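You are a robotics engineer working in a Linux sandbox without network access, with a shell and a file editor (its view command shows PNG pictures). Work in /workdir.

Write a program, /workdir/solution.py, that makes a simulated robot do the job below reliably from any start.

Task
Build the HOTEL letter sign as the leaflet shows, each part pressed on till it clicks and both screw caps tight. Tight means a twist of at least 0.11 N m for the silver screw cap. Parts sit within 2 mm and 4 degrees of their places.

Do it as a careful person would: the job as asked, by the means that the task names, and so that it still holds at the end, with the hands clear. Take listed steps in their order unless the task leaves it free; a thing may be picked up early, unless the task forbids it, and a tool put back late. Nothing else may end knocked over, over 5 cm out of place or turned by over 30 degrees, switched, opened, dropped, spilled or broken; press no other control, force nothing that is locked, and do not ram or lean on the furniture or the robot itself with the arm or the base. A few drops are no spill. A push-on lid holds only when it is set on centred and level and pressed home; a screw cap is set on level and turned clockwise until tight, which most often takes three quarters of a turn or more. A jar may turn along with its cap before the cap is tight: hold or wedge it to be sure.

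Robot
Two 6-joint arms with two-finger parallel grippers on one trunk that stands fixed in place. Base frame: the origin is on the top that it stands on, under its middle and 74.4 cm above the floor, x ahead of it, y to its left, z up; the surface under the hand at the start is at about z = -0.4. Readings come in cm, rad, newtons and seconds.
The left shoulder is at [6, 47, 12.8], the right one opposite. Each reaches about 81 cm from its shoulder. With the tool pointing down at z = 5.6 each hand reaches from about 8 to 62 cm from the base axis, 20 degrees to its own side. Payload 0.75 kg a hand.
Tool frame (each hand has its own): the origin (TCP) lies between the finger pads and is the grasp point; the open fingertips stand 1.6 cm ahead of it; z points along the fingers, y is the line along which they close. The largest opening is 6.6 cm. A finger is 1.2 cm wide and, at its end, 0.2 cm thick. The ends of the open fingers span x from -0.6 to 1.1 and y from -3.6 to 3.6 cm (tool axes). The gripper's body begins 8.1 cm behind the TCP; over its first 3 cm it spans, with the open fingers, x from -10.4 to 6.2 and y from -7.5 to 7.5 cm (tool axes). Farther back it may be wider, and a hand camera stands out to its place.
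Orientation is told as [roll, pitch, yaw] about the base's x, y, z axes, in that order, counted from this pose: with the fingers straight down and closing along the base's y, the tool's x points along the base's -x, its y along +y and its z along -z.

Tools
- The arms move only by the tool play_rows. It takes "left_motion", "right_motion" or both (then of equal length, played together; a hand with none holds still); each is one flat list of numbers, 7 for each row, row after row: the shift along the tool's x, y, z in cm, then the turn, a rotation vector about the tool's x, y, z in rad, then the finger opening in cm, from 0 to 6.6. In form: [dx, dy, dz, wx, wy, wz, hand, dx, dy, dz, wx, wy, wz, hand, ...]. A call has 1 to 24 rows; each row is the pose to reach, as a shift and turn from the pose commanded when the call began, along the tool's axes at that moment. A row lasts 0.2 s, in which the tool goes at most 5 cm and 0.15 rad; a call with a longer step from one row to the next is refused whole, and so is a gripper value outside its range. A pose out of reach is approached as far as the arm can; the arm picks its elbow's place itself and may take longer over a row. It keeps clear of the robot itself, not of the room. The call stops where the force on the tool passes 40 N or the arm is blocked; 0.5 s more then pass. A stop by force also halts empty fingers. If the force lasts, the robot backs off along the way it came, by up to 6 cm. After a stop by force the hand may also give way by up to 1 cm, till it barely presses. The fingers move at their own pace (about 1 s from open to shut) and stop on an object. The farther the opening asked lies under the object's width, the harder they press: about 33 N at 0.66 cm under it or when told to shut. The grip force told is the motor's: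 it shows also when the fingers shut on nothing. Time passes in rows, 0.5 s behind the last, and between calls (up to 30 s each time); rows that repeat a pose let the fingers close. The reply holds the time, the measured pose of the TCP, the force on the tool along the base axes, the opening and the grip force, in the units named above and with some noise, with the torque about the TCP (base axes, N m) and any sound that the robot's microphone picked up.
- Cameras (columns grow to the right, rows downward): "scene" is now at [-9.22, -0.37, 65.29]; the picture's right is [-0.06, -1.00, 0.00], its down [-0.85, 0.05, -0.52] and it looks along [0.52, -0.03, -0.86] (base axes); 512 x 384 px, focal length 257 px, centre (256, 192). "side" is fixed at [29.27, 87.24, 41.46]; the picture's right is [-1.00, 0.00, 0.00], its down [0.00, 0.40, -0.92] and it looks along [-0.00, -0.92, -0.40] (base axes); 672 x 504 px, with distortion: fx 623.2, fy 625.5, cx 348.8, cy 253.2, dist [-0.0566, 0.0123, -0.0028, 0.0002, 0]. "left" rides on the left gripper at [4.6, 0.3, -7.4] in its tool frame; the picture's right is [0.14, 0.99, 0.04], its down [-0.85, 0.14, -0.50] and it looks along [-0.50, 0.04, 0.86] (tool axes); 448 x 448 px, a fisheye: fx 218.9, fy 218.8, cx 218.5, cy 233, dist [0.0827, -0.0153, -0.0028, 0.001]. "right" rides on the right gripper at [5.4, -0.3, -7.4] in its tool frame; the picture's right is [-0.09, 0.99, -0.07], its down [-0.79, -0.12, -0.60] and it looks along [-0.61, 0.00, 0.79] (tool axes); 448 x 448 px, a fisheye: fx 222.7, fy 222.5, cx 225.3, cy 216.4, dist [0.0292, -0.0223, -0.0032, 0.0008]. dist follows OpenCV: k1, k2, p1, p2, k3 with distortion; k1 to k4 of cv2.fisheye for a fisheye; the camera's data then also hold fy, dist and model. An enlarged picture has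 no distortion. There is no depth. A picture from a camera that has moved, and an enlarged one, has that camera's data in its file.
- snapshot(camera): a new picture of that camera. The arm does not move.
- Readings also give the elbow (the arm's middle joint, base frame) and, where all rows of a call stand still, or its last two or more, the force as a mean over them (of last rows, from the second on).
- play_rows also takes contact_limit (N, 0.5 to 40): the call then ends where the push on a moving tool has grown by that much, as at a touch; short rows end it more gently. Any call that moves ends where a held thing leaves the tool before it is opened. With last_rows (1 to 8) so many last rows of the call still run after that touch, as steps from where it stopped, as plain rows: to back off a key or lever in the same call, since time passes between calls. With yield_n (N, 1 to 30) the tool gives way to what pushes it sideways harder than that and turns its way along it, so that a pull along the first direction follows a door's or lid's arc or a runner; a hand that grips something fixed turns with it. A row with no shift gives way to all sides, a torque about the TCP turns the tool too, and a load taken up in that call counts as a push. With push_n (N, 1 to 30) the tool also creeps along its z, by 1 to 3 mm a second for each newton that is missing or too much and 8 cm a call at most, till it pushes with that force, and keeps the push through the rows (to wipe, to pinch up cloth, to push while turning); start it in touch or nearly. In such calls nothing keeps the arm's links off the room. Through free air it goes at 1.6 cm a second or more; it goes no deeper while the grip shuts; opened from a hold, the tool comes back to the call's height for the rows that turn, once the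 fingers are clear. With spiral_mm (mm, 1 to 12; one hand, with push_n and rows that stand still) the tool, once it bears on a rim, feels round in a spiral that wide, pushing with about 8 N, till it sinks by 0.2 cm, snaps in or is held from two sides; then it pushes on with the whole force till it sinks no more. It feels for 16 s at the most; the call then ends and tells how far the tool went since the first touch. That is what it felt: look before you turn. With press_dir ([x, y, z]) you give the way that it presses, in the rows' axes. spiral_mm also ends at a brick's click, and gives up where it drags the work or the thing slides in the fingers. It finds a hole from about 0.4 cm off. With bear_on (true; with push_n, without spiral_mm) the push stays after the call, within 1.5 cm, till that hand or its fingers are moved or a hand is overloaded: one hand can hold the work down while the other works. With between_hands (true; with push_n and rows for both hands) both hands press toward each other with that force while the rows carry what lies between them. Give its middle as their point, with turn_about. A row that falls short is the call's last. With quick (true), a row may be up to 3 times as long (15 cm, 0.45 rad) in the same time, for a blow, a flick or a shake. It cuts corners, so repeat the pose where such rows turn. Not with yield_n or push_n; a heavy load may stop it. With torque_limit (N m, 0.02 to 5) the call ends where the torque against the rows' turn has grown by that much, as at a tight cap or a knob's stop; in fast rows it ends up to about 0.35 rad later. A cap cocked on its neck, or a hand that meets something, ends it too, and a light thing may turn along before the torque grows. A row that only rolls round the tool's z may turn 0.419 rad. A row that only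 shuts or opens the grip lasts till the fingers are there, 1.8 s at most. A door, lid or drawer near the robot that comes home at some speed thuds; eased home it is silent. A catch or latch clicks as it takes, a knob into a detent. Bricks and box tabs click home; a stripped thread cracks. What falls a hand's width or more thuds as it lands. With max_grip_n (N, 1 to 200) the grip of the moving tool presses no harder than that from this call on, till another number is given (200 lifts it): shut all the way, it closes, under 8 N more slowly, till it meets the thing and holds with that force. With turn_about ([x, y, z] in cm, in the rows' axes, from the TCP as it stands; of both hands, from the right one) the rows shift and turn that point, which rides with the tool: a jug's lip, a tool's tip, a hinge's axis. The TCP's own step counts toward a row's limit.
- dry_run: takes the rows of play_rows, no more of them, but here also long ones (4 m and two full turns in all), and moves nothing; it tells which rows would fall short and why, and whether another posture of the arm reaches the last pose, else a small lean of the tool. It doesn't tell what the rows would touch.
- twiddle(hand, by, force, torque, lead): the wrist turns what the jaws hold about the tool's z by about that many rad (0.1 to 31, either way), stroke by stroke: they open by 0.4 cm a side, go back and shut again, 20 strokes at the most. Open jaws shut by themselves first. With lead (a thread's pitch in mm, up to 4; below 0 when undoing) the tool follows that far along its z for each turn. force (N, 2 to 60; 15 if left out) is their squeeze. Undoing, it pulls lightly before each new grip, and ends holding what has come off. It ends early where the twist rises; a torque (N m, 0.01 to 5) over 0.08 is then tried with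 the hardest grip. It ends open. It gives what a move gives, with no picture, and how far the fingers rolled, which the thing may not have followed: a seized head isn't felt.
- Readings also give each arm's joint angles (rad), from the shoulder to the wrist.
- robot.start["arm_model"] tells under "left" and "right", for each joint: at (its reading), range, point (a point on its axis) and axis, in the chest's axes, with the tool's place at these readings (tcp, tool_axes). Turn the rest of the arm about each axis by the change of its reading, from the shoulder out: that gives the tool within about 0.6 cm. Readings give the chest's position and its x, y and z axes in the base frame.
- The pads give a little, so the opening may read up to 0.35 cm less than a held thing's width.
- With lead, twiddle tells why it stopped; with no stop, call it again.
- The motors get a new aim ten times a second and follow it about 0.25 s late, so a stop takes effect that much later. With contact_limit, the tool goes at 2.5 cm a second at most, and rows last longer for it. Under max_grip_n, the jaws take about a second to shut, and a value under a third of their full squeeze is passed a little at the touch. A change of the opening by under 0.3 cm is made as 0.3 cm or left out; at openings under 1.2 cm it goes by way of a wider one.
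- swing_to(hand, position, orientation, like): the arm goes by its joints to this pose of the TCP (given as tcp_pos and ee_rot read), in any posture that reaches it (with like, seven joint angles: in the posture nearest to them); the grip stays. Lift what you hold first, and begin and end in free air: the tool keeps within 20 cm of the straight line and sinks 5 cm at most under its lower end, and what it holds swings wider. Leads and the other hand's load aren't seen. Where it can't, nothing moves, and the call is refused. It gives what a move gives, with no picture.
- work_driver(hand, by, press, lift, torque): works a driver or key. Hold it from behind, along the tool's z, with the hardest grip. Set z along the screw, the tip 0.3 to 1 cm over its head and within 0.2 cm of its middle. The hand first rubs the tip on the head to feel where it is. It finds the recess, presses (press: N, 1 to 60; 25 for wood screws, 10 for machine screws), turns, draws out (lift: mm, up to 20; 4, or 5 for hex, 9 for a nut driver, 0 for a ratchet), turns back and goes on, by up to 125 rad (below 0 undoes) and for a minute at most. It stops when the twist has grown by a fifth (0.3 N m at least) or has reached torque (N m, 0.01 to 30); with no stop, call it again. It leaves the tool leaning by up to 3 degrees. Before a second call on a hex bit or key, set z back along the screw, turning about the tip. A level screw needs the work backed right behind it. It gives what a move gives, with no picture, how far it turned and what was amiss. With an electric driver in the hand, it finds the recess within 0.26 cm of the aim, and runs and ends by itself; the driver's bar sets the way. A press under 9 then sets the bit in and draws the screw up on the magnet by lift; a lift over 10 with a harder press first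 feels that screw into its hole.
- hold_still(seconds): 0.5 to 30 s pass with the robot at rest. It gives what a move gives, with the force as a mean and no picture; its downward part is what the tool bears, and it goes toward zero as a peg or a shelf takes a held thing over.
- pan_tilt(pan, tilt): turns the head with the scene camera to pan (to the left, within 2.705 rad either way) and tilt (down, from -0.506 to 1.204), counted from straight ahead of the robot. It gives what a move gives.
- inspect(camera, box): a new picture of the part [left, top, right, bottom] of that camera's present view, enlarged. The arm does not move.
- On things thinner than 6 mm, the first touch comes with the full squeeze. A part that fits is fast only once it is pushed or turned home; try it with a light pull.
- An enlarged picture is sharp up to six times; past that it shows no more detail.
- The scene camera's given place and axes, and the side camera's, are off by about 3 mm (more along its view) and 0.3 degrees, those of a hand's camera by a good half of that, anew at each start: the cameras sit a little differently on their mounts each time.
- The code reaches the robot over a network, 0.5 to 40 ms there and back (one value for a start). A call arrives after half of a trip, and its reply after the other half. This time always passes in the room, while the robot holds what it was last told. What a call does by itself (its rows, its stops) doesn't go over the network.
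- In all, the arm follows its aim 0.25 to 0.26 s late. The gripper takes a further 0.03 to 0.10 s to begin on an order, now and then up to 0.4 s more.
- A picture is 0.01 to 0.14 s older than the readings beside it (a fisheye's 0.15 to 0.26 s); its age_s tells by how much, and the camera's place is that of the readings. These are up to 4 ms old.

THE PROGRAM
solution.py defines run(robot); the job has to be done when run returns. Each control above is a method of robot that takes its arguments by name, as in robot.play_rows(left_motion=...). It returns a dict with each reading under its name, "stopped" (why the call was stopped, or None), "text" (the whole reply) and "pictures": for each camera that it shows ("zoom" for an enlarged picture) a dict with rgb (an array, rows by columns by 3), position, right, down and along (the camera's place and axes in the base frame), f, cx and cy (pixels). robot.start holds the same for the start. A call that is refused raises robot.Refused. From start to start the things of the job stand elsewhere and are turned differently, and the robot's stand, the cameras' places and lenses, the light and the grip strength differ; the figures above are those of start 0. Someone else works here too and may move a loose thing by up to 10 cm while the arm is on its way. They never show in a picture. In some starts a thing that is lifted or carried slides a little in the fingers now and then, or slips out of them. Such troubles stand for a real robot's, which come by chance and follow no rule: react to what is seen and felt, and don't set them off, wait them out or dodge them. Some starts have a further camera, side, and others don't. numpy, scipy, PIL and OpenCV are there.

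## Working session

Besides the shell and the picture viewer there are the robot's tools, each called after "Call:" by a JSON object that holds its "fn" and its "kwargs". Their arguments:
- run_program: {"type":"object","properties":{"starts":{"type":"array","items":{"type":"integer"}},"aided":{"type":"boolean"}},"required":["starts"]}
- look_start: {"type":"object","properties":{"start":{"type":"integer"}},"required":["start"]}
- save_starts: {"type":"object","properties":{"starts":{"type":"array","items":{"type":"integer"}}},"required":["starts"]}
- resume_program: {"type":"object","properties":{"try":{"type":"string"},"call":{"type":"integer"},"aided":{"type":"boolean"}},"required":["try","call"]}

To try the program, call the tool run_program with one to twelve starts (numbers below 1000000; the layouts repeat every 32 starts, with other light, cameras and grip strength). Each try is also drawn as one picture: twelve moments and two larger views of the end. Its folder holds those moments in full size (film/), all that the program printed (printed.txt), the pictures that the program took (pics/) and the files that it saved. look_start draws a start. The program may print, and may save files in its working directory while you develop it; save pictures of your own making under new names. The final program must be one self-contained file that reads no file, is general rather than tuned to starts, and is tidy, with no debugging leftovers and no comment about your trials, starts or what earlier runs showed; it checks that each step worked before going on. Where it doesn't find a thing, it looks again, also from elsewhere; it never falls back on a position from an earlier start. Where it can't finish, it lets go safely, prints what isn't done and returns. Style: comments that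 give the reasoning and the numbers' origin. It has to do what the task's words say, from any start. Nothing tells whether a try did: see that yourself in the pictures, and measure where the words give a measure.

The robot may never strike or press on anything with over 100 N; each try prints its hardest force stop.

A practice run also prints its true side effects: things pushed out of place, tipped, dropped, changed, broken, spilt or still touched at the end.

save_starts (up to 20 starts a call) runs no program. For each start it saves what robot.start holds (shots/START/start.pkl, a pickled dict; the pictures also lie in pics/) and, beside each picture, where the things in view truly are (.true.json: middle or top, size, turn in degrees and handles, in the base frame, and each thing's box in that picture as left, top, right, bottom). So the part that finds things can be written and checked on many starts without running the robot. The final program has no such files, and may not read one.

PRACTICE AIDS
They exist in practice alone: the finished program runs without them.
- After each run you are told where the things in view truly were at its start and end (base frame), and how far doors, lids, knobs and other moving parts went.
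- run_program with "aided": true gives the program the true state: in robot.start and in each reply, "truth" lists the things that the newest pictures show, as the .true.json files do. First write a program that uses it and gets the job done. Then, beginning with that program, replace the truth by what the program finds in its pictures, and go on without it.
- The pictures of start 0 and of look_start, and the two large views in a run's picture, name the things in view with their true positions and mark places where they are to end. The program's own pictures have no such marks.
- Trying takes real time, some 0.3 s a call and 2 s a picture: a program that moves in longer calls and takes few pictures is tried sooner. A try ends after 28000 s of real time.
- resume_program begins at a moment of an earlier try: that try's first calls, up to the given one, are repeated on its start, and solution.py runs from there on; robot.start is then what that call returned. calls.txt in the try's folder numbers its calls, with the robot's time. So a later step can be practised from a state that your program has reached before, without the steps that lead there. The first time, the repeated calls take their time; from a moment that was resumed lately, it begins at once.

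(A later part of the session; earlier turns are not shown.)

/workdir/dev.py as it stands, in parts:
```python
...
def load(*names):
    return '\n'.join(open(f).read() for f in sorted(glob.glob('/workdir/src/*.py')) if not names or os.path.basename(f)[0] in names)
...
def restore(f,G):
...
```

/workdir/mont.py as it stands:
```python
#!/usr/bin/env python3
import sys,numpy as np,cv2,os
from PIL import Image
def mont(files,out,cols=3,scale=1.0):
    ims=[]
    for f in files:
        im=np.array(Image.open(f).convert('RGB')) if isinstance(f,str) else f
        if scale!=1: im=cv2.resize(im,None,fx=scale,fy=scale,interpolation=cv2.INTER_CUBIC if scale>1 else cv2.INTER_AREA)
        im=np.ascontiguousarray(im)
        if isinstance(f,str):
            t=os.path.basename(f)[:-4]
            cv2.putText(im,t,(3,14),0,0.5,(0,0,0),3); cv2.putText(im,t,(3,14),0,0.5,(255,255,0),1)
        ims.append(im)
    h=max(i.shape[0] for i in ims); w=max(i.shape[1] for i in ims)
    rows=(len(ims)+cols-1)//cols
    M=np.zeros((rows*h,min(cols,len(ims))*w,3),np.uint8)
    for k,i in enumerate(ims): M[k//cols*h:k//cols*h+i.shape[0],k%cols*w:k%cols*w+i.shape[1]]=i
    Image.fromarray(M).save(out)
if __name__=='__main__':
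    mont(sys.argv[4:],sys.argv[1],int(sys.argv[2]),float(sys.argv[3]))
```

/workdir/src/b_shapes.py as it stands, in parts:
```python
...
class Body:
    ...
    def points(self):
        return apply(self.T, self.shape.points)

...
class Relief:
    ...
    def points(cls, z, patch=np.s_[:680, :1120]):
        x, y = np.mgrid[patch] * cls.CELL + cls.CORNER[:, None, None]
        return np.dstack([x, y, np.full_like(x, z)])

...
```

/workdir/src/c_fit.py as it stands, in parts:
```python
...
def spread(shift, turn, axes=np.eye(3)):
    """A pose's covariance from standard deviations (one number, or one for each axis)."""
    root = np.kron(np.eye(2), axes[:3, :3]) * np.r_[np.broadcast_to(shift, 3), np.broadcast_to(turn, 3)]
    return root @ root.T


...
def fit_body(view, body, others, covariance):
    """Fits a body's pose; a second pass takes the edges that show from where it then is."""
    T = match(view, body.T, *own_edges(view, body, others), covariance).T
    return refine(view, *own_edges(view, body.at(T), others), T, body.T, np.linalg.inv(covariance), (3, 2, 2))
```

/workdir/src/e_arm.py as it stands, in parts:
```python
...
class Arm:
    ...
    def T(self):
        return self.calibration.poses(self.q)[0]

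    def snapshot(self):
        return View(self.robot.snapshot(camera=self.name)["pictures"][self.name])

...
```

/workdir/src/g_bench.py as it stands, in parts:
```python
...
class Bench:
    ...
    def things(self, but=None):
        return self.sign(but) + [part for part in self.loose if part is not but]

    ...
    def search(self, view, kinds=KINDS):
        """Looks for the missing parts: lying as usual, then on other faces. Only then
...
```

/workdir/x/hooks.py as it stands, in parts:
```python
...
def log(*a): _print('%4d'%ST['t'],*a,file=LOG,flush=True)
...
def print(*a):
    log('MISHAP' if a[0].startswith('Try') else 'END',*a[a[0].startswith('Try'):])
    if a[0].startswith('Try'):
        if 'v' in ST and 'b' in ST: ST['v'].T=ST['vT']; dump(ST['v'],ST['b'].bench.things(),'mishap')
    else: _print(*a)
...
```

View /workdir/v/a.png

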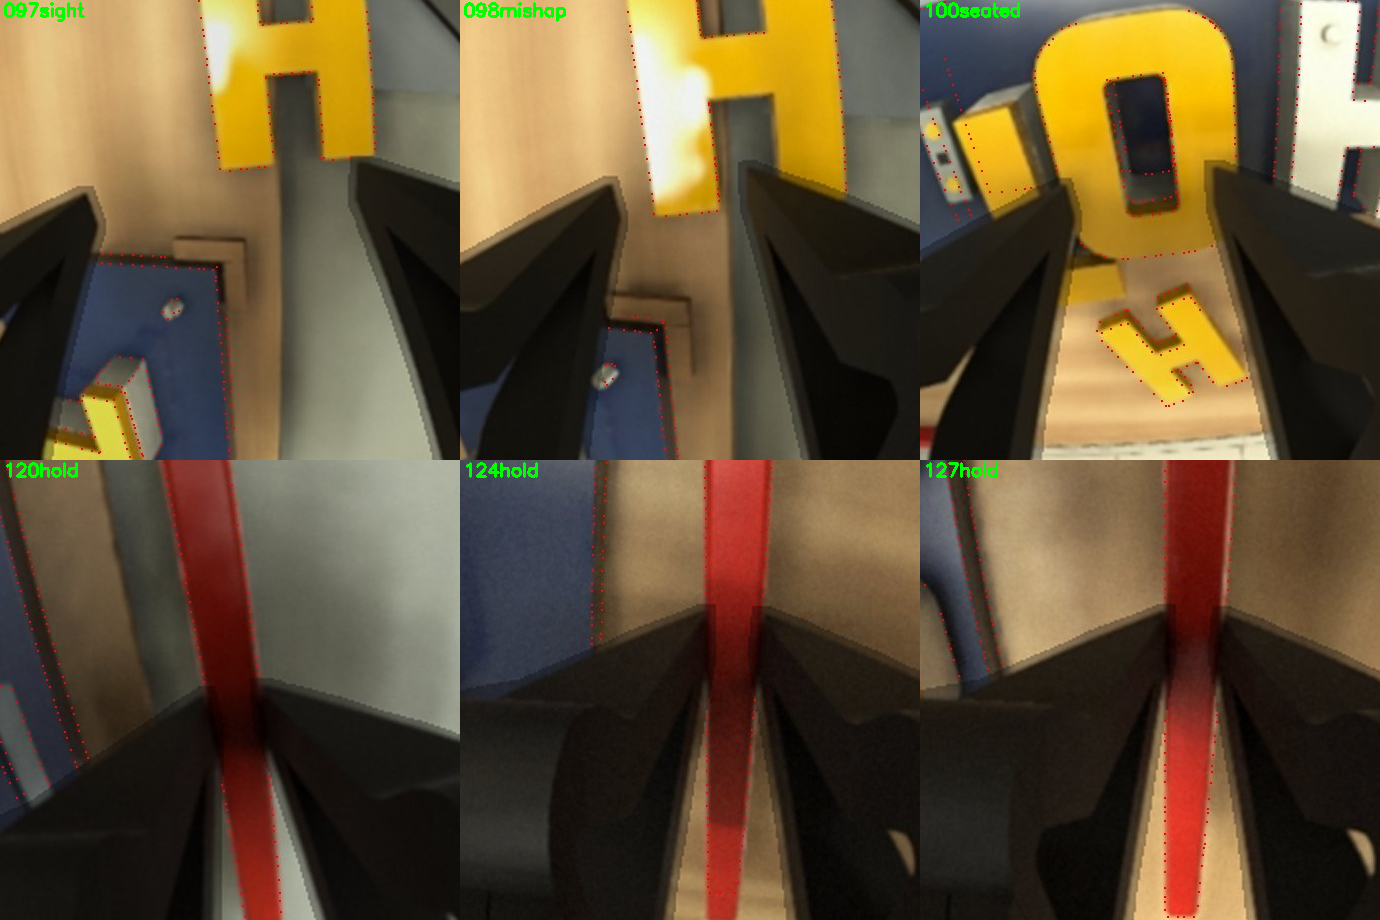

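```bash
cd /workdir && grep -n "" runs/029_start85/calls.txt | awk -F'[ ,]+' '1' | grep -E " (85[5-9]|86[0-7])\.[0-9]" | cut -c1-260; cat t29.py | head -40; sed -n 1,60p dev.py
```

```text
467:467 856.2 s play_rows
468:468 856.2 s snapshot
469:469 859.1 s play_rows
470:470 860.0 s play_rows
471:471 863.3 s play_rows
472:472 866.4 s play_rows
473:473 867.6 s play_rows
from dev import *
import dev,types
exec(load(*'abcdefgh'))
np.set_printoptions(precision=2,suppress=True,linewidth=200)
def mkarms(start=0):
    s=pickle.load(open('shots/%d/start.pkl'%start,'rb'))
    return [types.SimpleNamespace(name=n,shunned=[],chain=Chain(s['arm_model'][n],np.array(s['chest position']))) for n in('left','right')]
arms=mkarms()
if __name__=='__main__':
  b,v=dev.restore('runs/025_start55/131s.pkl',globals())
  for p in b.loose:
    print(p.kind,p.T)
    G=Grasps(p.shape,p.kind,p.letter,b.scale); rel=b.relief(p); tools=p.T@G.poses
    st=arms[0].chain.strain(tools); lean=np.degrees(np.arccos(-tools[:,2,2])); ok=np.isfinite(st)&(lean<69)
    e=rel.headroom(apply(p.T,G.ends),.125); r=rel.headroom(apply(p.T,G.rest),1.25)
    print(len(st),ok.sum(),(ok&(e>.2)).sum(),(ok&(r>.8)).sum(),((e>.2)&(r>.8)).sum())
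    m=(e>.2)&(r>.8); print(np.c_[lean,arms[0].chain.angles(tools)][m][::8][:12]); print(arms[0].chain.limits.T)
import json,glob,pickle,numpy as np,cv2,os
from PIL import Image
from mont import mont
np.set_printoptions(precision=3,suppress=True,linewidth=170)
def pic(path):
    path=path[:-4] if path.endswith('.png') else path
    d=json.load(open(path+'.json'))
    for k in('position','right','down','along','dist'):
        if k in d: d[k]=np.array(d[k],float)
    d['rgb']=np.array(Image.open(path+'.png').convert('RGB')); d['path']=path; return d
def truth(start):
    T={}
    for f in sorted(glob.glob(f'/workdir/shots/{start}/pics/*.true.json')):
        for t in json.load(open(f))['things']: T[(t['name'],tuple(t['centre']))]=t
    return list(T.values())
def save(n,im): Image.fromarray(np.clip(im,0,255).astype(np.uint8)).save('/workdir/v/'+n+'.png')
def stitch(tiles):
    cx=max(t['cx'] for t in tiles); cy=max(t['cy'] for t in tiles)
    W=int(max(cx-t['cx'] for t in tiles))+512; H=int(max(cy-t['cy'] for t in tiles))+384
    acc=np.zeros((H,W,4),np.float32)
    for t in tiles:
        M=np.float32([[1,0,cx-t['cx']],[0,1,cy-t['cy']]])
        acc+=cv2.warpAffine(np.dstack([t['rgb'],np.ones((384,512))]).astype(np.float32),M,(W,H))
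    d=dict(tiles[0]); d.update(cx=cx,cy=cy,rgb=(acc[...,:3]/np.maximum(acc[...,3:],1e-6)).astype(np.uint8)); return d
def load(*names):
    return '\n'.join(open(f).read() for f in sorted(glob.glob('/workdir/src/*.py')) if not names or os.path.basename(f)[0] in names)
def draw(view,pts,k=2,im=None,col=(255,0,0)):
    if im is None: im=cv2.resize(view.rgb,None,fx=k,fy=k,interpolation=cv2.INTER_CUBIC).clip(0,255).astype('u1')
    for u in (view.project(pts)+.5)*k-.5:
        if 0<=u[0]<im.shape[1]-1 and 0<=u[1]<im.shape[0]-1: im[int(u[1]):int(u[1])+2,int(u[0]):int(u[0])+2]=col
    return im
def surveys():
    for d in sorted(glob.glob('/workdir/runs/00[45]_*')):
        if d.endswith('005_start0'): continue
        yield int(d.split('start')[1]),[pic(f) for f in sorted(glob.glob(d+'/pics/*zoom.png'))[:8]]
def restore(f,G):
    v,T,k,grey,cl,(L,S)=pickle.load(open(f,'rb')); w=G['View'].__new__(G['View']); vars(w).update(v); w.rgb=np.float32(w.rgb)
    Body,Relief=G['Body'],G['Relief']; b=G['Bench'].__new__(G['Bench']); key=round(k,6)
    if key not in restore.c:
        sh=G['kit_shapes'](k); room=G['surroundings'](T,k); restore.c[key]=(sh,room,Relief(-9,[Body(sh['mat',''],T,'mat')]+room).heights)
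    b.shapes,b.room,b.floor=restore.c[key]; b.scale=k; b.grey=grey; b.refuted=[]; b.plate=Body(b.shapes['plate',''],T,'plate'); b.mat=Body(b.shapes['mat',''],T,'mat'); b.level=T[2,3]-1.1*k
    b.cluttered=np.unpackbits(cl).reshape(680,1120); b.loose,b.seated=[[Body(b.shapes[a,c],P,a,c) for a,c,P in X] for X in(L,S)]
    s0=os.path.dirname(f)+'/001s.pkl'
    if s0 not in restore.c:
        w0=G['View'].__new__(G['View']); vars(w0).update(pickle.load(open(s0,'rb'))[0]); w0.rgb=np.float32(w0.rgb)
        restore.c[s0]=G['grey_patches'](w0,grey)
    b.patches,b.colours=restore.c[s0]
    return b,w
restore.c={}
```

```bash
cd /workdir && cat src/b_shapes.py | sed -n 150,302p; cat src/d_chain.py
```

```text
        return ([[(-x, -y), (x, -y), (x, -b), (-a, -b), (-a, -c), (e, -c), (e, c), (-a, c),
                  (-a, b), (x, b), (x, y), (-x, y)]],
                [left, top, bottom, (-x, e, -c, c)], [(-px, py), (-px, -py)])
    return ([[(-x, -y), (x, -y), (x, -b), (-a, -b), (-a, y), (-x, y)]],
            [left, bottom], [(-px, py), (px, c - y)])


def letter_shape(letter, kind):
    shape, z = Shape(0.2), SIZE[kind + "_z"] / 2
    outlines, strokes, pegs = letter_strokes(letter)
    for outline in outlines:
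        shape.wall(outline, -z, z)
    for stroke in strokes:
        shape.box(*stroke, -z, z)
    r = SIZE["peg_r"]
    for x, y in pegs if kind == "block" else ():
        shape.box(x - r, x + r, y - r, y + r, z, z + SIZE["peg_z"])
    return shape


def brick_shape(kind):
    x, y, z = SIZE[kind + "_x"], SIZE[kind + "_y"], SIZE[kind + "_z"] / 2
    shape = Shape(0.12 if kind == "module" else 0.2, SIZE[kind + "_bevel"])
    shape.wall(rectangle(0, 0, x, y), -z, z)
    shape.box(-x, x, -y, y, -z, z)
    if kind == "module":
        shape.mark(rectangle(0, 0, SIZE["chip"], SIZE["chip"]), z)
        for side in (-1, 1):
            shape.mark(circle(0, side * SIZE["led_y"], SIZE["led_r"]), z + SIZE["led_z"] / 2)
    return shape


def cap_shape():
    shape, r, z = Shape(0.12), SIZE["cap_r"], SIZE["cap_z"] / 2
    shape.wall(circle(0, 0, r, 48), -z, z)
    for a in np.radians((15, 35, 55, 75)):
        shape.box(-r * np.cos(a), r * np.cos(a), -r * np.sin(a), r * np.sin(a), -z, z)
    return shape


def slot_x(i):
    """A module sits under its letter's left stem, or under the T's only one."""
    stem = 0 if LETTERS[i] == "T" else SIZE["stem"] / 2 - SIZE["letter_x"]
    return (i - 2) * SIZE["pitch"] + stem


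def plate_shape():
    """The plate: origin in the middle of its top, x as one reads, y up the letters."""
    s, shape = SIZE, Shape(0.2)
    x, y, z = s["plate_x"], s["plate_y"], s["plate_z"]
    shape.wall(rectangle(0, 0, x, y), -z, 0)
    slots = [rectangle(slot_x(i), s["row_y"], s["module_x"] + s["play"], s["module_y"] + s["play"])
             for i in range(5)]
    groove = [rectangle(0, s["groove_y"], s["bar_y"] + s["play"], s["bar_x"] + s["play"])]
    y0 = -y
    for recesses, depth in ((groove, s["groove_z"]), (slots, s["slot_z"])):
        x0, low, high = -x, recesses[0][0][1], recesses[0][2][1]
        shape.box(-x, x, y0, low, -z, 0)
        for recess in recesses:
            shape.wall(recess[::-1], -depth, 0, foot=INNER)
            shape.box(x0, recess[0][0], low, high, -z, 0)
            x0 = recess[1][0]
        shape.box(x0, x, low, high, -z, 0)
        y0 = high
    shape.box(-x, x, y0, y, -z, 0)
    for side in (-1, 1):
        x, y, r = side * s["stud_x"], s["stud_y"], s["stud_r"]
        shape.wall(circle(x, y, r, 12), 0, s["stud_z"])
        shape.box(x - r * 0.7, x + r * 0.7, y - r * 0.7, y + r * 0.7, 0, s["stud_z"])
    return shape


def mat_shape():
    """The wooden mat with the plate's four corner stops, in the plate's frame."""
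    s, shape = SIZE, Shape(0.3)
    x, front, back, top = s["mat_x"], s["mat_front"], s["mat_back"], -s["plate_z"]
    shape.wall([(-x, front), (x, front), (x, back), (-x, back)], top - s["mat_z"], top)
    shape.box(-x, x, front, back, top - s["mat_z"], top)
    for x, y in rectangle(0, 0, s["plate_x"] - 0.6, s["plate_y"] - 0.6):
        shape.box(x - 1.7, x + 1.7, y - 1.7, y + 1.7, top, -0.3)
    return shape


def kit_shapes(scale):
    shapes = {("plate", ""): plate_shape(), ("mat", ""): mat_shape(), ("cap", ""): cap_shape(),
              ("module", ""): brick_shape("module"), ("bar", ""): brick_shape("bar")}
    for kind, letter in itertools.product(("block", "face"), LETTERS):
        shapes[kind, letter] = letter_shape(letter, kind)
    return {key: shape.done(scale) for key, shape in shapes.items()}


class Body:
    """A shape at a pose."""

    def __init__(self, shape, T, kind="", letter=""):
        self.shape, self.T, self.kind, self.letter = shape, T, kind, letter
        # For the four long faces of a module or bar, from its z on: known
        # to be the top (1), known not to be (-1), or not known (0).
        self.tops = np.zeros(4)
        self.seat = None                           # the number of the seat that it was put into
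        self.fast, self.doubts = False, 0          # clicked or tight there; vain attempts at that
        self.was_fast = False                      # until something nearby was heard to come loose

    def at(self, T):
        twin = copy.copy(self)
        twin.T = T
        return twin

    def points(self):
        return apply(self.T, self.shape.points)

    def distance(self, points):
        return self.shape.distance(apply(inv(self.T), points))

    def entry(self, starts, rays):
        return self.shape.entry(apply(inv(self.T), starts), rays @ self.T[:3, :3])


class Relief:
    """The height of the bench and of what stands on it, on a grid."""

    CELL, CORNER, CELLS = 0.125, np.array([-10, -70]), np.array([680, 1120])

    def __init__(self, heights, bodies):
        self.heights = np.array(np.broadcast_to(heights, self.CELLS), np.float32)
        self.widened = {0: self.heights}
        for body in bodies:
            xs, ys = self._cells(apply(body.T, body.shape.corners))
            for x in range(xs.min(), xs.max() + 1, 20):
                patch = np.s_[x:min(x + 20, xs.max() + 1), ys.min():ys.max() + 1]
                tops = 40 - 50 * body.entry(self.points(40, patch), -50 * UP)
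                self.heights[patch] = np.maximum(self.heights[patch], tops)

    @classmethod
    def points(cls, z, patch=np.s_[:680, :1120]):
        x, y = np.mgrid[patch] * cls.CELL + cls.CORNER[:, None, None]
        return np.dstack([x, y, np.full_like(x, z)])

    def _cells(self, points):
        return tuple(np.clip(((points[..., k] - self.CORNER[k]) / self.CELL + 0.5).astype(int),
                             0, self.CELLS[k] - 1) for k in (0, 1))

    def under(self, points, margin=0):
        """The greatest height within the margin of each point."""
        if margin not in self.widened:
            n = round(margin / self.CELL)
            disc = np.uint8(np.hypot(*np.mgrid[-n:n + 1, -n:n + 1]) < n + 0.3)
            self.widened[margin] = cv2.dilate(self.heights, disc)
        return self.widened[margin][self._cells(points)]

    def headroom(self, points, margin=0):
        """How far a set of points (or each of many sets) stays above it all."""
        return (points[..., 2] - self.under(points, margin)).min(-1)


# --------------------------------------------------------------------------
# The arms
# --------------------------------------------------------------------------

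DOWN = np.diag([-1.0, 1.0, -1.0])                  # the tool's axes at roll = pitch = yaw = 0


def spun(axis, angle):
    c, s = np.cos(angle), np.sin(angle)
    if axis == "x":
        return np.array([[1, 0, 0], [0, c, -s], [0, s, c]])
    if axis == "y":
        return np.array([[c, 0, s], [0, 1, 0], [-s, 0, c]])
    return np.array([[c, -s, 0], [s, c, 0], [0, 0, 1]])


class Chain:
    """One arm's kinematics: waist, shoulder, elbow, forearm roll, wrist bend, wrist roll.

    With all angles at zero the arm points straight up, and the joints turn
    about z, y, y, z, y, z. Lengths and ranges come from the robot's model.
    """

    def __init__(self, model, chest):
        points = np.array(model["point"]) + chest
        tool = pose(np.array(model["tcp"]) + chest, turn_of(np.array(model["tool_axes"]).T))
        self.shoulder = points[1]
        self.links = norm(np.diff([points[1], points[3], points[5], tool[:3, 3]], axis=0))
        real = [0, 1, 3, 4, 5, 6]                  # the model's third joint is a dummy
        q = self.angles(tool)
        signs = np.sign((self.frames(q)[1] * np.array(model["axis"])[real]).sum(1))
        room = np.array(model["range"])[real] - np.array(model["at"])[real, None]
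        self.limits = np.sort(q[:, None] + signs[:, None] * room)

    def frames(self, q):
        """The tool's pose, and each joint's axis and place."""
        R, p, axes, places = np.eye(3), self.shoulder, [], []
        lengths = (0, self.links[0], self.links[1], 0, self.links[2], 0)
        for axis, angle, length in zip("zyyzyz", q, lengths):
            R = R @ spun(axis, angle)
            axes.append(R[:, "xyz".index(axis)])
            places.append(p)
            p = p + length * R[:, 2]
        return pose(p, R), np.array(axes), np.array(places)

    def tool(self, q):
        return self.frames(q)[0]

    def jacobian(self, q, point=None):
        T, axes, places = self.frames(q)
        return np.c_[np.cross(axes, (T[:3, 3] if point is None else point) - places), axes].T

    def leverage(self, q):
        """The lever (cm) that the hand's weight, some 12 cm behind the TCP, has on each joint."""
        T, axes, places = self.frames(q)
        arms = T[:3, 3] - 12 * T[:3, 2] - places
        return axes[:, 1] * arms[:, 0] - axes[:, 0] * arms[:, 1]

    def angles(self, T, least_bend=0.0):
        """The joint angles for a tool pose, or for each of many."""
        upper, fore, hand = self.links
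        x, y, z = (T[..., :3, 3] - hand * T[..., :3, 2] - self.shoulder).T
        waist = np.arctan2(y, x)
        elbow = np.arccos(np.clip((x * x + y * y + z * z - upper ** 2 - fore ** 2)
                                  / (2 * upper * fore), -1, np.cos(least_bend)))
        shoulder = (np.arctan2(np.hypot(x, y), z)
                    - np.arctan2(fore * np.sin(elbow), upper + fore * np.cos(elbow)))
        # The rows of the tool's rotation, taken into the forearm's axes.
        a, b, c = (T[..., k, :3].T for k in range(3))
        a, b = a * np.cos(waist) + b * np.sin(waist), b * np.cos(waist) - a * np.sin(waist)
        pitch = shoulder + elbow
        a, c = a * np.cos(pitch) - c * np.sin(pitch), c * np.cos(pitch) + a * np.sin(pitch)
        return np.array([waist, shoulder, elbow, np.arctan2(b[2], a[2]),
                         np.arccos(np.clip(c[2], -1, 1)), np.arctan2(c[1], -c[0])]).T

    def strain(self, poses):
        """0 for easy poses, up to 1 for a stretched arm or wrist, for an arm near the head's
        pole (on the base's axis) and for a hand near its own foot; infinite beyond that."""
        q, foot = self.angles(poses), self.shoulder[:2]
        way = poses[:, :2, 3] - self.links[2] * poses[:, :2, 2] - foot
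        from_pole = norm(foot + unit(way) * np.clip(-unit(way) @ foot, 0, norm(way))[:, None])
        # By dry_run, the fingers' roots keep 14 cm from the foot's axis, 18 cm with the hand turned.
        from_foot = norm(poses[:, :2, 3] - 5.5 * poses[:, :2, 2] - foot) - 4 * ramp(abs(q[:, 5]), 0, 0.7)
        spare = np.minimum(q - self.limits[:, 0], self.limits[:, 1] - q)
        shares = np.array([ramp(q[:, 2], 0.8, 0.45) ** 2, ramp(q[:, 4], 0.7, 0.35),
                           ramp(from_pole, 14, 7), ramp(from_foot, 17, 15)])
        possible = (spare > (0.2, 0.08, 0.2, 1.0, 0.12, 0.3)).all(1) & (shares < 1).all(0)
        return np.where(possible, shares.sum(0) + 0.04 * abs(q[:, 5]), np.inf)


def read_pose(reply, hand):
    roll, pitch, yaw = reply[hand + "_ee_rot"]
    return pose(reply[hand + "_tcp_pos"],
                spun("z", yaw) @ spun("y", pitch) @ spun("x", roll) @ DOWN)


def roll_pitch_yaw(T):
    R = T[:3, :3] @ DOWN
    return [np.arctan2(R[2, 1], R[2, 2]), -np.arcsin(R[2, 0]), np.arctan2(R[1, 0], R[0, 0])]


class Calibration:
    """Learns from the hand camera where the tool truly is (a Kalman filter).

    The readings are off by several degrees, but in an orderly way: each joint
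    has an offset and bends with its load. The rest of the state ties the base
    to the scene camera's picture of the bench, which is shifted, tilted and
    (as the kit's size is only estimated) scaled about that camera.
    """

    PARTS = dict(offset=[0.035] * 6, bend=[0.02] * 6, shift=[0.6] * 3, tilt=[0.003] * 3,
                 scale=[0.012], tool=[0.1] * 3 + [0.004] * 3, local=[0.08] * 3 + [0.004] * 3)

    def __init__(self, chain, mount, eye):
        self.chain, self.mount, self.eye = chain, mount, eye
        self.deviations = np.concatenate(list(self.PARTS.values()))
        self.state, self.covariance = 0 * self.deviations, np.diag(self.deviations ** 2)
        self.last_q = np.zeros(6)

    def poses(self, q, state=None):
        """The true poses of the tool and of its camera."""
        offset, bend, shift, tilt, scale, tool, local = np.split(
            self.state if state is None else state, (6, 12, 15, 18, 19, 25))
        T = self.chain.tool(q + offset + bend * self.chain.leverage(q) / 40)
        p = T[:3, 3]
        shift = shift + np.cross(tilt, p - self.chain.shoulder) + scale * (p - self.eye)
        T = moved(T, np.r_[shift, tilt] + local) @ pose(tool[:3], tool[3:])
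        return T, T @ pose(self.mount[:3, 3] * (1 + scale), self.mount[:3, :3])

    def angles(self, T):
        """The readings at which the tool is truly at T, or as near as the arm gets."""
        read = T
        for _ in range(5):
            q = self.chain.angles(read, 0.2)
            read = self.chain.tool(q) @ inv(self.poses(q)[0]) @ T
        return np.clip(self.chain.angles(read, 0.2), *(self.chain.limits + (0.04, -0.04)).T)

    def _rates(self, q):
        camera = self.poses(q)[1]
        return np.array([gap(camera, self.poses(q, self.state + step)[1]) / 1e-3
                         for step in 1e-3 * np.eye(len(self.state))]).T

    def expect(self, q):
        """The camera's pose and its covariance. What was learnt locally fades with distance."""
        keep = np.ones(len(self.state))
        keep[-6:] = 0.9 * np.exp(-norm(q - self.last_q) / 0.5)
        self.state, self.last_q = self.state * keep, q
        self.covariance = (self.covariance * np.outer(keep, keep)
                           + np.diag((1 - keep ** 2) * self.deviations ** 2))
        H = self._rates(q)
        return self.poses(q)[1], H @ self.covariance @ H.T

    def learn(self, q, camera, information):
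        H, P = self._rates(q), self.covariance
        S = H @ P @ H.T
        for _ in range(3):
            self.state = self.state + P @ H.T @ np.linalg.solve(S, gap(self.poses(q)[1], camera))
        self.covariance = P - P @ H.T @ np.linalg.solve(np.eye(6) + information @ S, information) @ H @ P
```

```bash
cd /workdir && cat > solution.py <<'E'
import numpy as np
def run(robot):
    s=robot.start
    print({k:s[k] for k in s if k.startswith('right')})
    robot.snapshot(camera='right'); robot.snapshot(camera='scene')
    try: robot.snapshot(camera='side')
    except Exception as e: print(e)
E
```

```text
(no output)
```

Call:
{"fn": "resume_program", "kwargs": {"try": "029_start85", "call": 471}}

```text
start 85: the program ran to its end; ended at 863 s after 3 calls; force stops 0; side effects: face h is still touched; picture: runs/030_start85/film.png
truly, at the start (base frame, cm): grey light module middle [35.1, 25.4, 1.3], turned -76.0 degrees; grey light module middle [47.5, 16.6, 1.3], turned 136.0 degrees; grey light module middle [45.9, 9.5, 1.3], turned 43.0 degrees; grey light module middle [34.6, -22.4, 1.3], turned 175.0 degrees; grey light module middle [46.2, -5.1, 1.3], turned -141.0 degrees; white letter h block middle [39.7, 1.6, 1.9], turned 89.0 degrees; white letter o block middle [40.2, -6.5, 1.9], turned 26.0 degrees; white letter t block middle [50.0, 34.3, 1.4], turned 127.0 degrees; white letter e block middle [38.5, 18.9, 1.9], turned 97.0 degrees; white letter l block middle [36.9, 11.4, 1.9], turned -102.0 degrees; yellow letter h face middle [17.4, -37.5, 1.0], turned -173.0 degrees; yellow letter o face middle [37.9, -15.3, 1.1], turned 84.0 degrees; yellow letter t face middle [43.4, -24.0, 1.1], turned -163.0 degrees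; yellow letter e face middle [46.2, -46.1, 0.8], turned -68.0 degrees; yellow letter l face middle [36.3, -40.1, 1.1], turned -93.0 degrees; red light bar middle [49.0, -20.4, 1.4], turned 93.0 degrees
truly, at the end (base frame, cm): grey light module middle [26.3, 9.5, 2.0], turned -89.0 degrees; grey light module middle [26.8, -7.1, 2.0], turned -88.0 degrees; grey light module middle [26.5, 2.1, 2.0], turned 91.0 degrees; grey light module middle [26.9, -12.7, 2.0], turned -88.0 degrees; white letter h block middle [26.3, 7.8, 3.1], turned -89.0 degrees; white letter o block middle [26.6, 0.3, 3.1], turned -88.0 degrees; white letter t block middle [26.8, -7.1, 3.1], turned -87.0 degrees; white letter e block middle [27.0, -14.5, 3.1], turned -87.0 degrees; white letter l block middle [27.2, -21.9, 3.1], turned -87.0 degrees; yellow letter h face middle [23.3, -13.8, 7.1], turned 97.0 degrees; yellow letter o face middle [26.6, 0.3, 4.4], turned 93.0 degrees; yellow letter t face middle [26.8, -7.1, 4.4], turned -87.0 degrees; yellow letter e face middle [27.0, -14.5, 4.4], turned -86.0 degrees; yellow letter l face middle [27.2, -21.9, 4.4], turned -87.0 degrees; red light bar middle [49.0, -20.4, 1.4], turned 93.0 degrees; silver screw cap middle [18.0, 19.8, 1.4], turned 179.0 degrees
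{'right_tcp_pos': [25.19, -15.04, 10.58], 'right_ee_rot': [-0.016, 0.073, 0.108], 'right_contact_force': [-1.4, -2.8, -1.4], 'right_ft_torque': [0.02, -0.01, 0.02], 'right_gripper_width': 1.69, 'right_grasp_force': 30.5, 'right_joint angles': [1.004, 0.155, 0.0, 1.792, 0.051, 1.253, 0.878], 'right_elbow': [11.59, -38.09, 41.49], "right joints allow a turn about the tool's z of": [2.094, -3.84]}
```

```bash
cd /workdir && ls runs/030_start85/pics | tail -4; python3 mont.py v/a.png 2 1 $(ls runs/030_start85/pics/*.png | tail -3) ; cat > t39.py <<'E'
from t29 import *
b,v=dev.restore('runs/029_start85/097.pkl',globals())
for p in b.seated+b.loose: print(p.kind,p.letter,p.T[:3,3],p.points()[:,2].max())
print(b.plate.T)
E
python3 t39.py
```

```text
523_scene.json
523_scene.png
524_side.json
524_side.png
module  [26.04  9.21  1.7 ] 2.385472018202127
module  [ 26.6  -12.95   1.7 ] 2.385472018202127
module  [26.22  1.82  1.7 ] 2.385472018202127
module  [ 26.79 -20.33   1.7 ] 2.385472018202127
module  [26.46 -7.31  1.7 ] 2.385472018202127
block O [26.23  0.07  2.54] 3.583463572240298
block H [26.06  7.47  2.54] 3.583463572240298
block T [26.41 -7.31  2.54] 3.583463572240298
block E [ 26.61 -14.69   2.54] 3.583463572240298
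block L [ 26.82 -22.1    2.54] 3.583463572240298
face O [26.23  0.07  4.06] 4.53049246871316
face T [26.41 -7.31  4.06] 4.53049246871316
face E [ 26.61 -14.69   4.06] 4.53049246871316
face L [ 26.82 -22.1    4.06] 4.53049246871316
bar  [ 48.57 -20.61   1.28] 2.0990573268814336
face H [ 17.12 -37.56   0.91] 2.168642903507788
cap  [17.87 19.46  1.13] 1.8389875889116363
cap  [21.05 32.77  0.31] 1.0192840941309085
[[ 0.03  1.    0.   25.13]
 [-1.    0.03  0.   -7.35]
 [ 0.    0.    1.    1.5 ]
 [ 0.    0.    0.    1.  ]]
```

View /workdir/v/a.png

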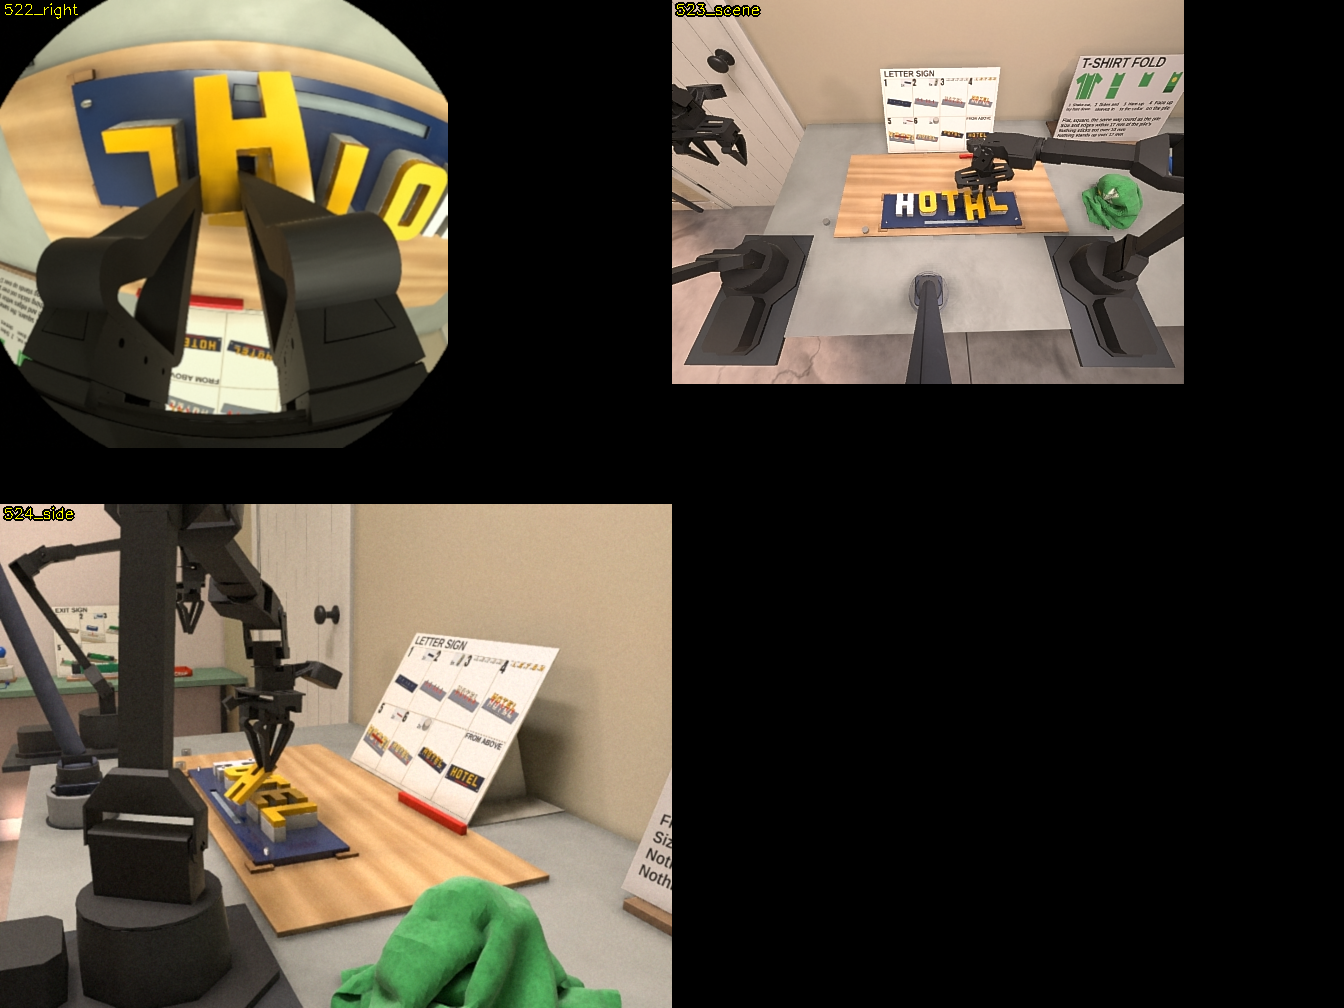

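```bash
cd /workdir && cat > t40.py <<'E'
import glob,re,numpy as np,sys
rows=[]
for d in sorted(glob.glob('runs/02[2-9]_*')+glob.glob('runs/03*_*')):
    try: L=open(d+'/log.txt').read().split('\n')
    except: continue
    for l in L:
        if ' MOVE ' in l: mv=l; first=True
        m=re.search(r'hold ([\d./]+) \[(.*?)\]',l)
        if m:
            g=np.array(m[2].split(),float); rows.append((d[5:],mv.split()[0],mv.split()[2]+mv.split()[3][:1],re.search(r'(seat|stage) lean \d+ \d+ w [\d.]+',mv)[0],m[1],g,first)); first=False
print(len(rows))
for r in rows:
    g=r[5]
    if (abs(g[4])>.12 or abs(g[0])>.4 or abs(g[2])>.45) and r[0]!='029_start87': print(*r)
E
python3 t40.py | cut -c1-150
```

```text
2024
022_start34 1309 capl stage lean 10 10 w 2.02 0.64/0.99 [-0.75  0.    0.86  0.   -0.25  0.  ] True
022_start37 1290 capl stage lean 20 20 w 2.19 0.79/0.98 [-0.21  0.02  0.54  0.   -0.03  0.  ] True
022_start39 835 faceO stage lean 10 10 w 5.40 0.96 [ 0.06 -0.    0.63  0.01 -0.04  0.  ] True
022_start41 696 blockO seat lean 0 0 w 5.36 0.88 [-0.02 -0.02  0.63  0.   -0.01 -0.01] True
022_start41 1517 capr seat lean 0 0 w 2.10 0.88 [ 0.16  0.01  0.01  0.01 -0.16  0.  ] False
022_start56 1124 barl stage lean 10 46 w 1.58 0.80/0.95 [-0.2   0.02  0.46  0.   -0.07 -0.  ] False
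024_start49 913 faceH seat lean 0 0 w 5.45 0.96 [-0.03 -0.01  0.56 -0.    0.02 -0.  ] True
024_start52 1335 capl stage lean 0 0 w 2.09 0.56/0.90 [-0.22 -0.01  0.48 -0.01  0.03  0.  ] True
025_start44 1021 capl seat lean 0 0 w 2.12 0.94 [ 0.04  0.02  0.    0.01 -0.15  0.  ] False
025_start53 921 faceH stage lean 34 30 w 1.83 0.32/0.97 [-0.88 -0.04  0.97  0.03 -0.39  0.02] True
025_start53 1006 barr stage lean 30 30 w 1.16 0.82/0.95 [-0.2  -0.05  0.7   0.01 -0.   -0.  ] True
025_start59 526 blockH seat lean 0 0 w 5.22 0.98 [-0.05  0.02  0.47  0.   -0.    0.  ] True
026_start59 453 blockO seat lean 0 0 w 5.22 0.95 [-0.02  0.02  0.76 -0.   -0.02  0.  ] True
026_start64 987 faceH seat lean 0 0 w 5.32 0.95 [-0.04 -0.    0.55 -0.   -0.01  0.  ] True
026_start65 1130 barr stage lean 10 46 w 1.63 0.65/0.94 [-0.71 -0.01  0.79 -0.    0.06  0.  ] False
026_start65 1255 barr stage lean 10 46 w 1.15 0.84/0.99 [-0.21 -0.08  0.55 -0.01 -0.04  0.01] False
026_start65 1304 barl stage lean 10 46 w 1.63 0.63/0.93 [-0.02 -0.    0.51 -0.01 -0.05  0.  ] True
029_start67 644 faceE seat lean 0 0 w 4.70 0.98 [-0.05 -0.    0.47 -0.02  0.   -0.  ] False
029_start67 730 faceH stage lean 0 0 w 5.27 0.92 [-0.04 -0.03  0.62 -0.01 -0.01 -0.  ] True
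029_start73 258 modulel stage lean 30 40 w 3.79 0.96 [-0.45  0.01  0.04  0.01 -0.02 -0.  ] True
```

```bash
cd /workdir && cat src/c_fit.py | sed -n 1,165p; cat > t41.py <<'E'
from t29 import *
import glob,sys
for f in sorted(glob.glob('runs/02[4569]_*/*s.pkl')):
    d=pickle.load(open(f,'rb'))
    if len(d[5][1])<3: continue
    key=(f.split('/')[1],len(d[5][1]))
    if key in globals().setdefault('seen',set()): continue
    seen.add(key)
    b,v=dev.restore(f,globals())
    out=[]
    for p in b.seated:
        fit=fit_body(v,p,b.things(p),spread(0.1,0.02)); out.append((fit.score,fit.count,p.kind[0]+p.letter))
    print(f[5:-4],len(out),' '.join('%s %.2f/%d'%(k,s,c) for s,c,k in sorted(o for o in out if o[1]>5)[:4]))
E
timeout 550 python3 t41.py
```

```text
# --------------------------------------------------------------------------
# Fitting shapes to the edges in pictures
# --------------------------------------------------------------------------

def hidden(eye, points, bodies):
    """Which points have one of the bodies between them and the eye."""
    out = np.zeros(len(points), bool)
    # The rays end 0.5 mm early, so that a face doesn't hide its own edge.
    ways = unit(points - eye)
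    rays = points - eye - 0.05 * ways
    for body in bodies:
        near = np.flatnonzero(norm(np.cross(ways, body.T[:3, 3] - eye)) < body.shape.radius)
        if len(near):
            out[near] |= body.entry(eye, rays[near]) < 1
    return out


def visible_edges(view, bodies, others=(), spacing=3.0):
    """Points and tangents of the bodies' edges that the view can show."""
    eye, points, tangents = view.T[:3, 3], [], []
    for body in bodies:
        shape, R = body.shape, body.T[:3, :3]
        p, t, normals = body.points(), shape.tangents @ R.T, shape.normals @ R.T
        sight = unit(eye - p)
        front = np.einsum("nfi,ni->nf", normals, sight) > 0
        outline, crease = front[:, 0] != front[:, 1], front.all(1)
        keep = np.select([shape.kinds == OUTER, shape.kinds == SMOOTH],
                         [outline | crease, outline], crease)
        pixels = view.project(p)
        along = view.project(p + t) - pixels
        # Thin the points to the spacing (golden-ratio steps spread them evenly).
        keep &= np.arange(len(p)) * 0.618034 % 1 < norm(along) / spacing
        keep &= view.shows(pixels)
        # The two edges of a face that looks 1 to 3 px wide blur into one
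        # between them, so neither is used.
        across = (view.project(p[:, None] + 0.1 * shape.spans @ R.T) - pixels[:, None]) * 10
        width = abs(np.einsum("nfi,ni->nf", across, unit(along)[:, ::-1] * [1, -1]))
        keep &= ~(front & (width > 1) & (width < 3)).any(1) | (shape.kinds >= SMOOTH)
        keep[keep] = ~hidden(eye, p[keep], list(bodies) + list(others))
        if shape.bevel:
            corner = normals.sum(1) * (shape.kinds == OUTER)[:, None]
            side = unit(np.cross(t, sight))
            side *= np.sign((side * corner).sum(1))[:, None]
            p = p + shape.bevel * (np.where(outline[:, None], side, unit(corner)) - corner)
        points.append(p[keep])
        tangents.append(unit(t[keep]))
    return np.vstack(points), np.vstack(tangents)


def in_picture(view, points, tangents):
    pixels = view.project(points)
    return pixels, unit(view.project(points + 0.01 * tangents) - pixels)


def edge_rates(view, T, points, tangents):
    """As in_picture, and how fast each edge moves sideways as T shifts and turns."""
    pixels, along = in_picture(view, points, tangents)
    shifts = (view.project(points[:, None] + 0.01 * np.eye(3)) - pixels[:, None]) * 100
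    rate = np.einsum("nki,ni->nk", shifts, along[:, ::-1] * [1, -1])
    return pixels, along, np.c_[rate, np.cross(points - T[:3, 3], rate)]


def nearest_edges(view, pixels, along, reach):
    """For each point, the offset (px) to the likeliest edge across it, and its strength."""
    across = along[:, ::-1] * [1, -1]
    offsets = np.arange(-reach - 2, reach + 2.1, 0.5)
    spots = (pixels[:, None, None] + offsets[:, None, None] * across[:, None, None]
             + np.array([-1.5, 0, 1.5])[:, None] * along[:, None, None])
    profile = view.sample(spots).mean(2)
    slope = norm(profile[:, 4:] + profile[:, 3:-1] - profile[:, 1:-3] - profile[:, :-4]) / 3
    before, here, after = slope[:, :-2], slope[:, 1:-1], slope[:, 2:]
    place = offsets[3:-3] + 0.25 * (before - after) / np.minimum(before + after - 2 * here, -1e-6)
    # Edges count by their contrast, so that shade doesn't weaken them.
    contrast = here / (profile.mean((1, 2))[:, None] + 30)
    strength = contrast ** 2 / (contrast ** 2 + 0.06 ** 2) * (here >= before) * (here > after)
    best = (strength * contrast ** 0.3 * np.exp(-(place / reach) ** 2)).argmax(1)
    rows = np.arange(len(best))
    return np.clip(place[rows, best], -reach - 1, reach + 1), strength[rows, best]


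class Fit:
    """A pose, its inverse covariance, and how well edges (by their directions) agree with it:
    the number of points that do, their share, and their share in the worst direction."""

    def __init__(self, T, information, along, agreement):
        self.T, self.information, self.count = T, information, agreement.sum()
        self.score = self.count / max(len(agreement), 1)
        weights = (along @ np.transpose(circle(0, 0, 1))) ** 4
        self.worst = ((agreement @ weights + 0.2) / (weights.sum(0) + 0.2)).min()


def refine(view, points, tangents, T, prior, stiffness, reaches=(5, 4, 3, 2, 2, 2)):
    """Moves the pose T until its edges, given in its own frame, lie on those in the picture.
    The stiffness is the inverse covariance of gap(prior, T)."""
    if not len(points):
        return Fit(prior, np.zeros((6, 6)), np.zeros((0, 2)), np.zeros(0))
    for reach in reaches:
        pixels, along, rate = edge_rates(view, T, apply(T, points), tangents @ T[:3, :3].T)
        offset, strength = nearest_edges(view, pixels, along, reach)
        strength = strength * view.shows(pixels)
        # A point is taken as good to 1 px: neighbours share most of their error.
        weighted = rate.T * strength / (1 + (offset / (0.55 * reach)) ** 2) ** 2
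        T = moved(T, np.linalg.solve(weighted @ rate + stiffness, weighted @ offset + stiffness @ gap(T, prior)))
    return Fit(T, weighted @ rate, along, np.minimum(1, 1.5 * strength) * np.exp(-(offset / 1.3) ** 4))


def doubled(along):
    x, y = along[..., 0], along[..., 1]
    return np.stack([x * x - y * y, 2 * x * y], -1)


def spread(shift, turn, axes=np.eye(3)):
    """A pose's covariance from standard deviations (one number, or one for each axis)."""
    root = np.kron(np.eye(2), axes[:3, :3]) * np.r_[np.broadcast_to(shift, 3), np.broadcast_to(turn, 3)]
    return root @ root.T


def match(view, T, points, tangents, covariance, tries=4):
    """Like refine, but first combs through all poses that the covariance allows."""
    prior, starts = T, [T]
    some = np.linspace(0, len(points) - 1, min(len(points), 120)).astype(int)
    arms, t = points[some] @ T[:3, :3].T, tangents[some] @ T[:3, :3].T
    if len(some) >= 6:
        # Find the six independent ways to be off, and how many pixels each makes.
        root = np.linalg.cholesky(covariance)
        rate = edge_rates(view, T, arms + T[:3, 3], t)[2] @ root
        _, pixels, ways = np.linalg.svd(rate / np.sqrt(len(some)), full_matrices=False)
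        # Cover 2.5 standard deviations either way at about 2 px.
        count = int(min(np.prod(np.maximum(1, 2.5 * pixels)), 12000))
        if count > 3:
            draws = np.random.default_rng(0).uniform(-2.5, 2.5, (2 * count, 6)) * (pixels > 0.4)
            steps = draws @ ways @ root.T
            scores = np.concatenate([agreements(view, T[:3, 3], arms, t, chunk)
                                     for chunk in np.array_split(steps, count // 500 + 1)])
            for _ in range(tries):
                best = scores.argmax()
                if scores[best] > 0:
                    starts.append(moved(T, steps[best]))
                scores[norm((draws - draws[best]) * pixels) < 2.5] = -1
    stiffness = np.linalg.inv(covariance)
    fits = [refine(view, points, tangents, start, prior, stiffness) for start in starts]
    return max(fits, key=lambda f: f.count - gap(prior, f.T) @ stiffness @ gap(prior, f.T) / 2)


def agreements(view, origin, arms, tangents, steps):
    """How well edges lie along the picture's after each of many small steps."""
    turns = steps[:, None, 3:]
    swing = np.cross(turns, arms)
    points = origin + steps[:, None, :3] + arms + swing + np.cross(turns, swing) / 2
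    pixels, along = in_picture(view, points, tangents + np.cross(turns, tangents))
    return (view.sample(pixels, view.field) * doubled(along)).sum(2).mean(1)


def own_edges(view, body, others):
    """A body's visible edges in its own frame."""
    points, tangents = visible_edges(view, [body], others)
    return apply(inv(body.T), points), tangents @ body.T[:3, :3]


def fit_body(view, body, others, covariance):
    """Fits a body's pose; a second pass takes the edges that show from where it then is."""
    T = match(view, body.T, *own_edges(view, body, others), covariance).T
    return refine(view, *own_edges(view, body.at(T), others), T, body.T, np.linalg.inv(covariance), (3, 2, 2))
024_start38/046s 5 m 0.96/80 m 0.96/64 m 0.96/79 m 0.96/64
024_start44/079s 10 bO 0.95/172 bH 0.97/291 bE 0.98/310 bL 0.98/207
024_start44/113s 15 bH 0.96/167 bO 0.96/61 fO 0.98/206 fH 0.98/156
024_start44/119s 16 bH 0.97/169 fE 0.97/229 b 0.97/194 fH 0.98/155
024_start44/132s 17 bH 0.93/161 bO 0.96/51 fH 0.97/154 fE 0.97/228
024_start45/063s 7 m 0.94/63 m 0.97/80 m 0.97/78 bH 0.99/223
024_start45/096s 11 bE 0.96/304 bT 0.97/83 bH 0.99/222 bL 0.99/205
024_start45/150s 18 c 0.89/47 c 0.93/53 bT 0.96/81 bH 0.97/74
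024_start46/038s 4 m 0.93/75 m 0.94/61 m 0.96/77 m 0.97/80
024_start47/044s 6 m 0.88/79 m 0.94/79 m 0.94/63 m 0.95/79
024_start47/064s 8 m 0.95/80 m 0.95/79 bH 0.99/305 bO 1.00/209
024_start47/110s 15 fO 0.96/228 bO 0.96/90 fT 0.97/137 fH 0.97/156
024_start47/127s 17 c 0.85/43 fT 0.97/137 b 0.97/192 fH 0.97/156
024_start49/068s 9 bE 0.95/302 m 0.96/80 bH 0.98/224 bT 0.99/203
024_start50/084s 10 bE 0.94/230 bH 0.98/288 bL 0.99/203 bO 1.00/183
024_start52/115s 15 bO 0.92/40 fT 0.96/178 fH 0.96/157 bE 0.97/97
024_start53/088s 12 bT 0.95/84 bO 0.96/78 fO 0.98/223 bL 0.99/209
024_start53/091s 11 bO 0.96/78 bT 0.97/139 fO 0.98/223 bL 0.99/209
024_start53/107s 14 bO 0.94/78 fT 0.98/128 fO 0.98/223 bE 0.98/110
025_start44/113s 16 bH 0.91/159 fH 0.97/154 fO 0.97/206 fE 0.98/202
025_start51/124s 17 b 0.94/188 c 0.98/53 fH 0.98/215 fT 0.98/172
025_start51/135s 18 c 0.55/21 b 0.95/189 bE 0.97/110 fH 0.97/202
025_start53/069s 8 m 0.95/79 m 0.96/79 bT 0.99/215 bH 0.99/224
025_start54/067s 6 m 0.93/59 m 0.96/76 m 0.97/76 bO 1.00/183
025_start54/091s 9 bT 0.71/120 bE 0.94/225 m 0.94/74 bH 0.98/277
025_start54/108s 11 bT 0.18/15 fT 0.29/47 bE 0.94/224 bH 0.98/276
025_start54/111s 10 bT 0.56/45 bE 0.94/225 bH 0.97/276 bL 0.99/198
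025_start54/136s 14 fT 0.38/61 bT 0.38/36 bE 0.93/47 bO 0.96/49
025_start54/139s 13 bT 0.41/48 bE 0.93/47 bO 0.95/48 fO 0.96/181
025_start54/168s 15 bT 0.23/19 fT 0.35/56 bE 0.91/47 fH 0.94/192
025_start55/042s 4 m 0.95/64 m 0.95/63 m 0.96/81 m 0.97/81
025_start55/131s 17 c 0.89/49 bO 0.93/76 bE 0.94/86 fH 0.96/203
025_start59/028s 3 m 0.97/77 m 0.97/60 m 0.98/95
025_start60/060s 7 m 0.94/60 m 0.94/75 m 0.96/75 bH 0.98/292
025_start60/125s 16 bE 0.96/110 fT 0.97/184 fH 0.97/211 fO 0.97/150
025_start61/124s 17 bH 0.79/84 bT 0.93/83 b 0.97/201 fT 0.97/129
025_start62/132s 17 bH 0.88/90 c 0.90/47 fT 0.95/125 fH 0.96/221
025_start63/032s 4 m 0.94/61 m 0.94/78 m 0.97/78 m 0.98/81
026_start55/130s 17 bO 0.93/78 c 0.95/52 fH 0.96/207 fT 0.96/161
026_start59/084s 10 bO 0.97/102 bE 0.99/303 bH 0.99/215 bL 0.99/203
026_start59/098s 12 fT 0.97/133 fO 0.98/211 bO 0.98/76 bE 0.98/303
026_start59/119s 15 bH 0.84/82 bT 0.94/75 fH 0.97/151 fT 0.97/133
026_start59/132s 16 bH 0.86/99 fT 0.95/124 fE 0.97/222 fH 0.97/150
026_start64/108s 14 bE 0.96/157 fT 0.97/136 fO 0.97/207 bO 0.98/48
026_start65/152s 16 bH 0.93/113 b 0.96/191 bT 0.96/85 fH 0.97/151
026_start66/101s 12 bT 0.96/79 bE 0.97/286 bO 0.97/68 fO 0.98/211
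026_start67/047s 4 m 0.96/79 m 0.96/74 m 0.97/81 m 0.98/78
026_start68/049s 4 m 0.93/59 m 0.95/71 m 0.96/73 m 0.98/76
029_start70/054s 6 m 0.95/63 m 0.95/64 m 0.95/81 m 0.96/80
029_start71/051s 7 m 0.90/69 m 0.93/59 m 0.96/81 bH 0.99/290
029_start72/056s 8 m 0.95/59 m 0.96/79 bT 0.99/209 bH 0.99/295
029_start85/099s 14 bT 0.10/10 fT 0.16/20 bO 0.93/79 bE 0.98/99
029_start85/103s 13 bT 0.08/9 fT 0.22/24 bE 0.97/101 fO 0.98/186
029_start87/117s 15 bO 0.94/70 bE 0.95/84 fH 0.96/207 bL 0.98/144
```

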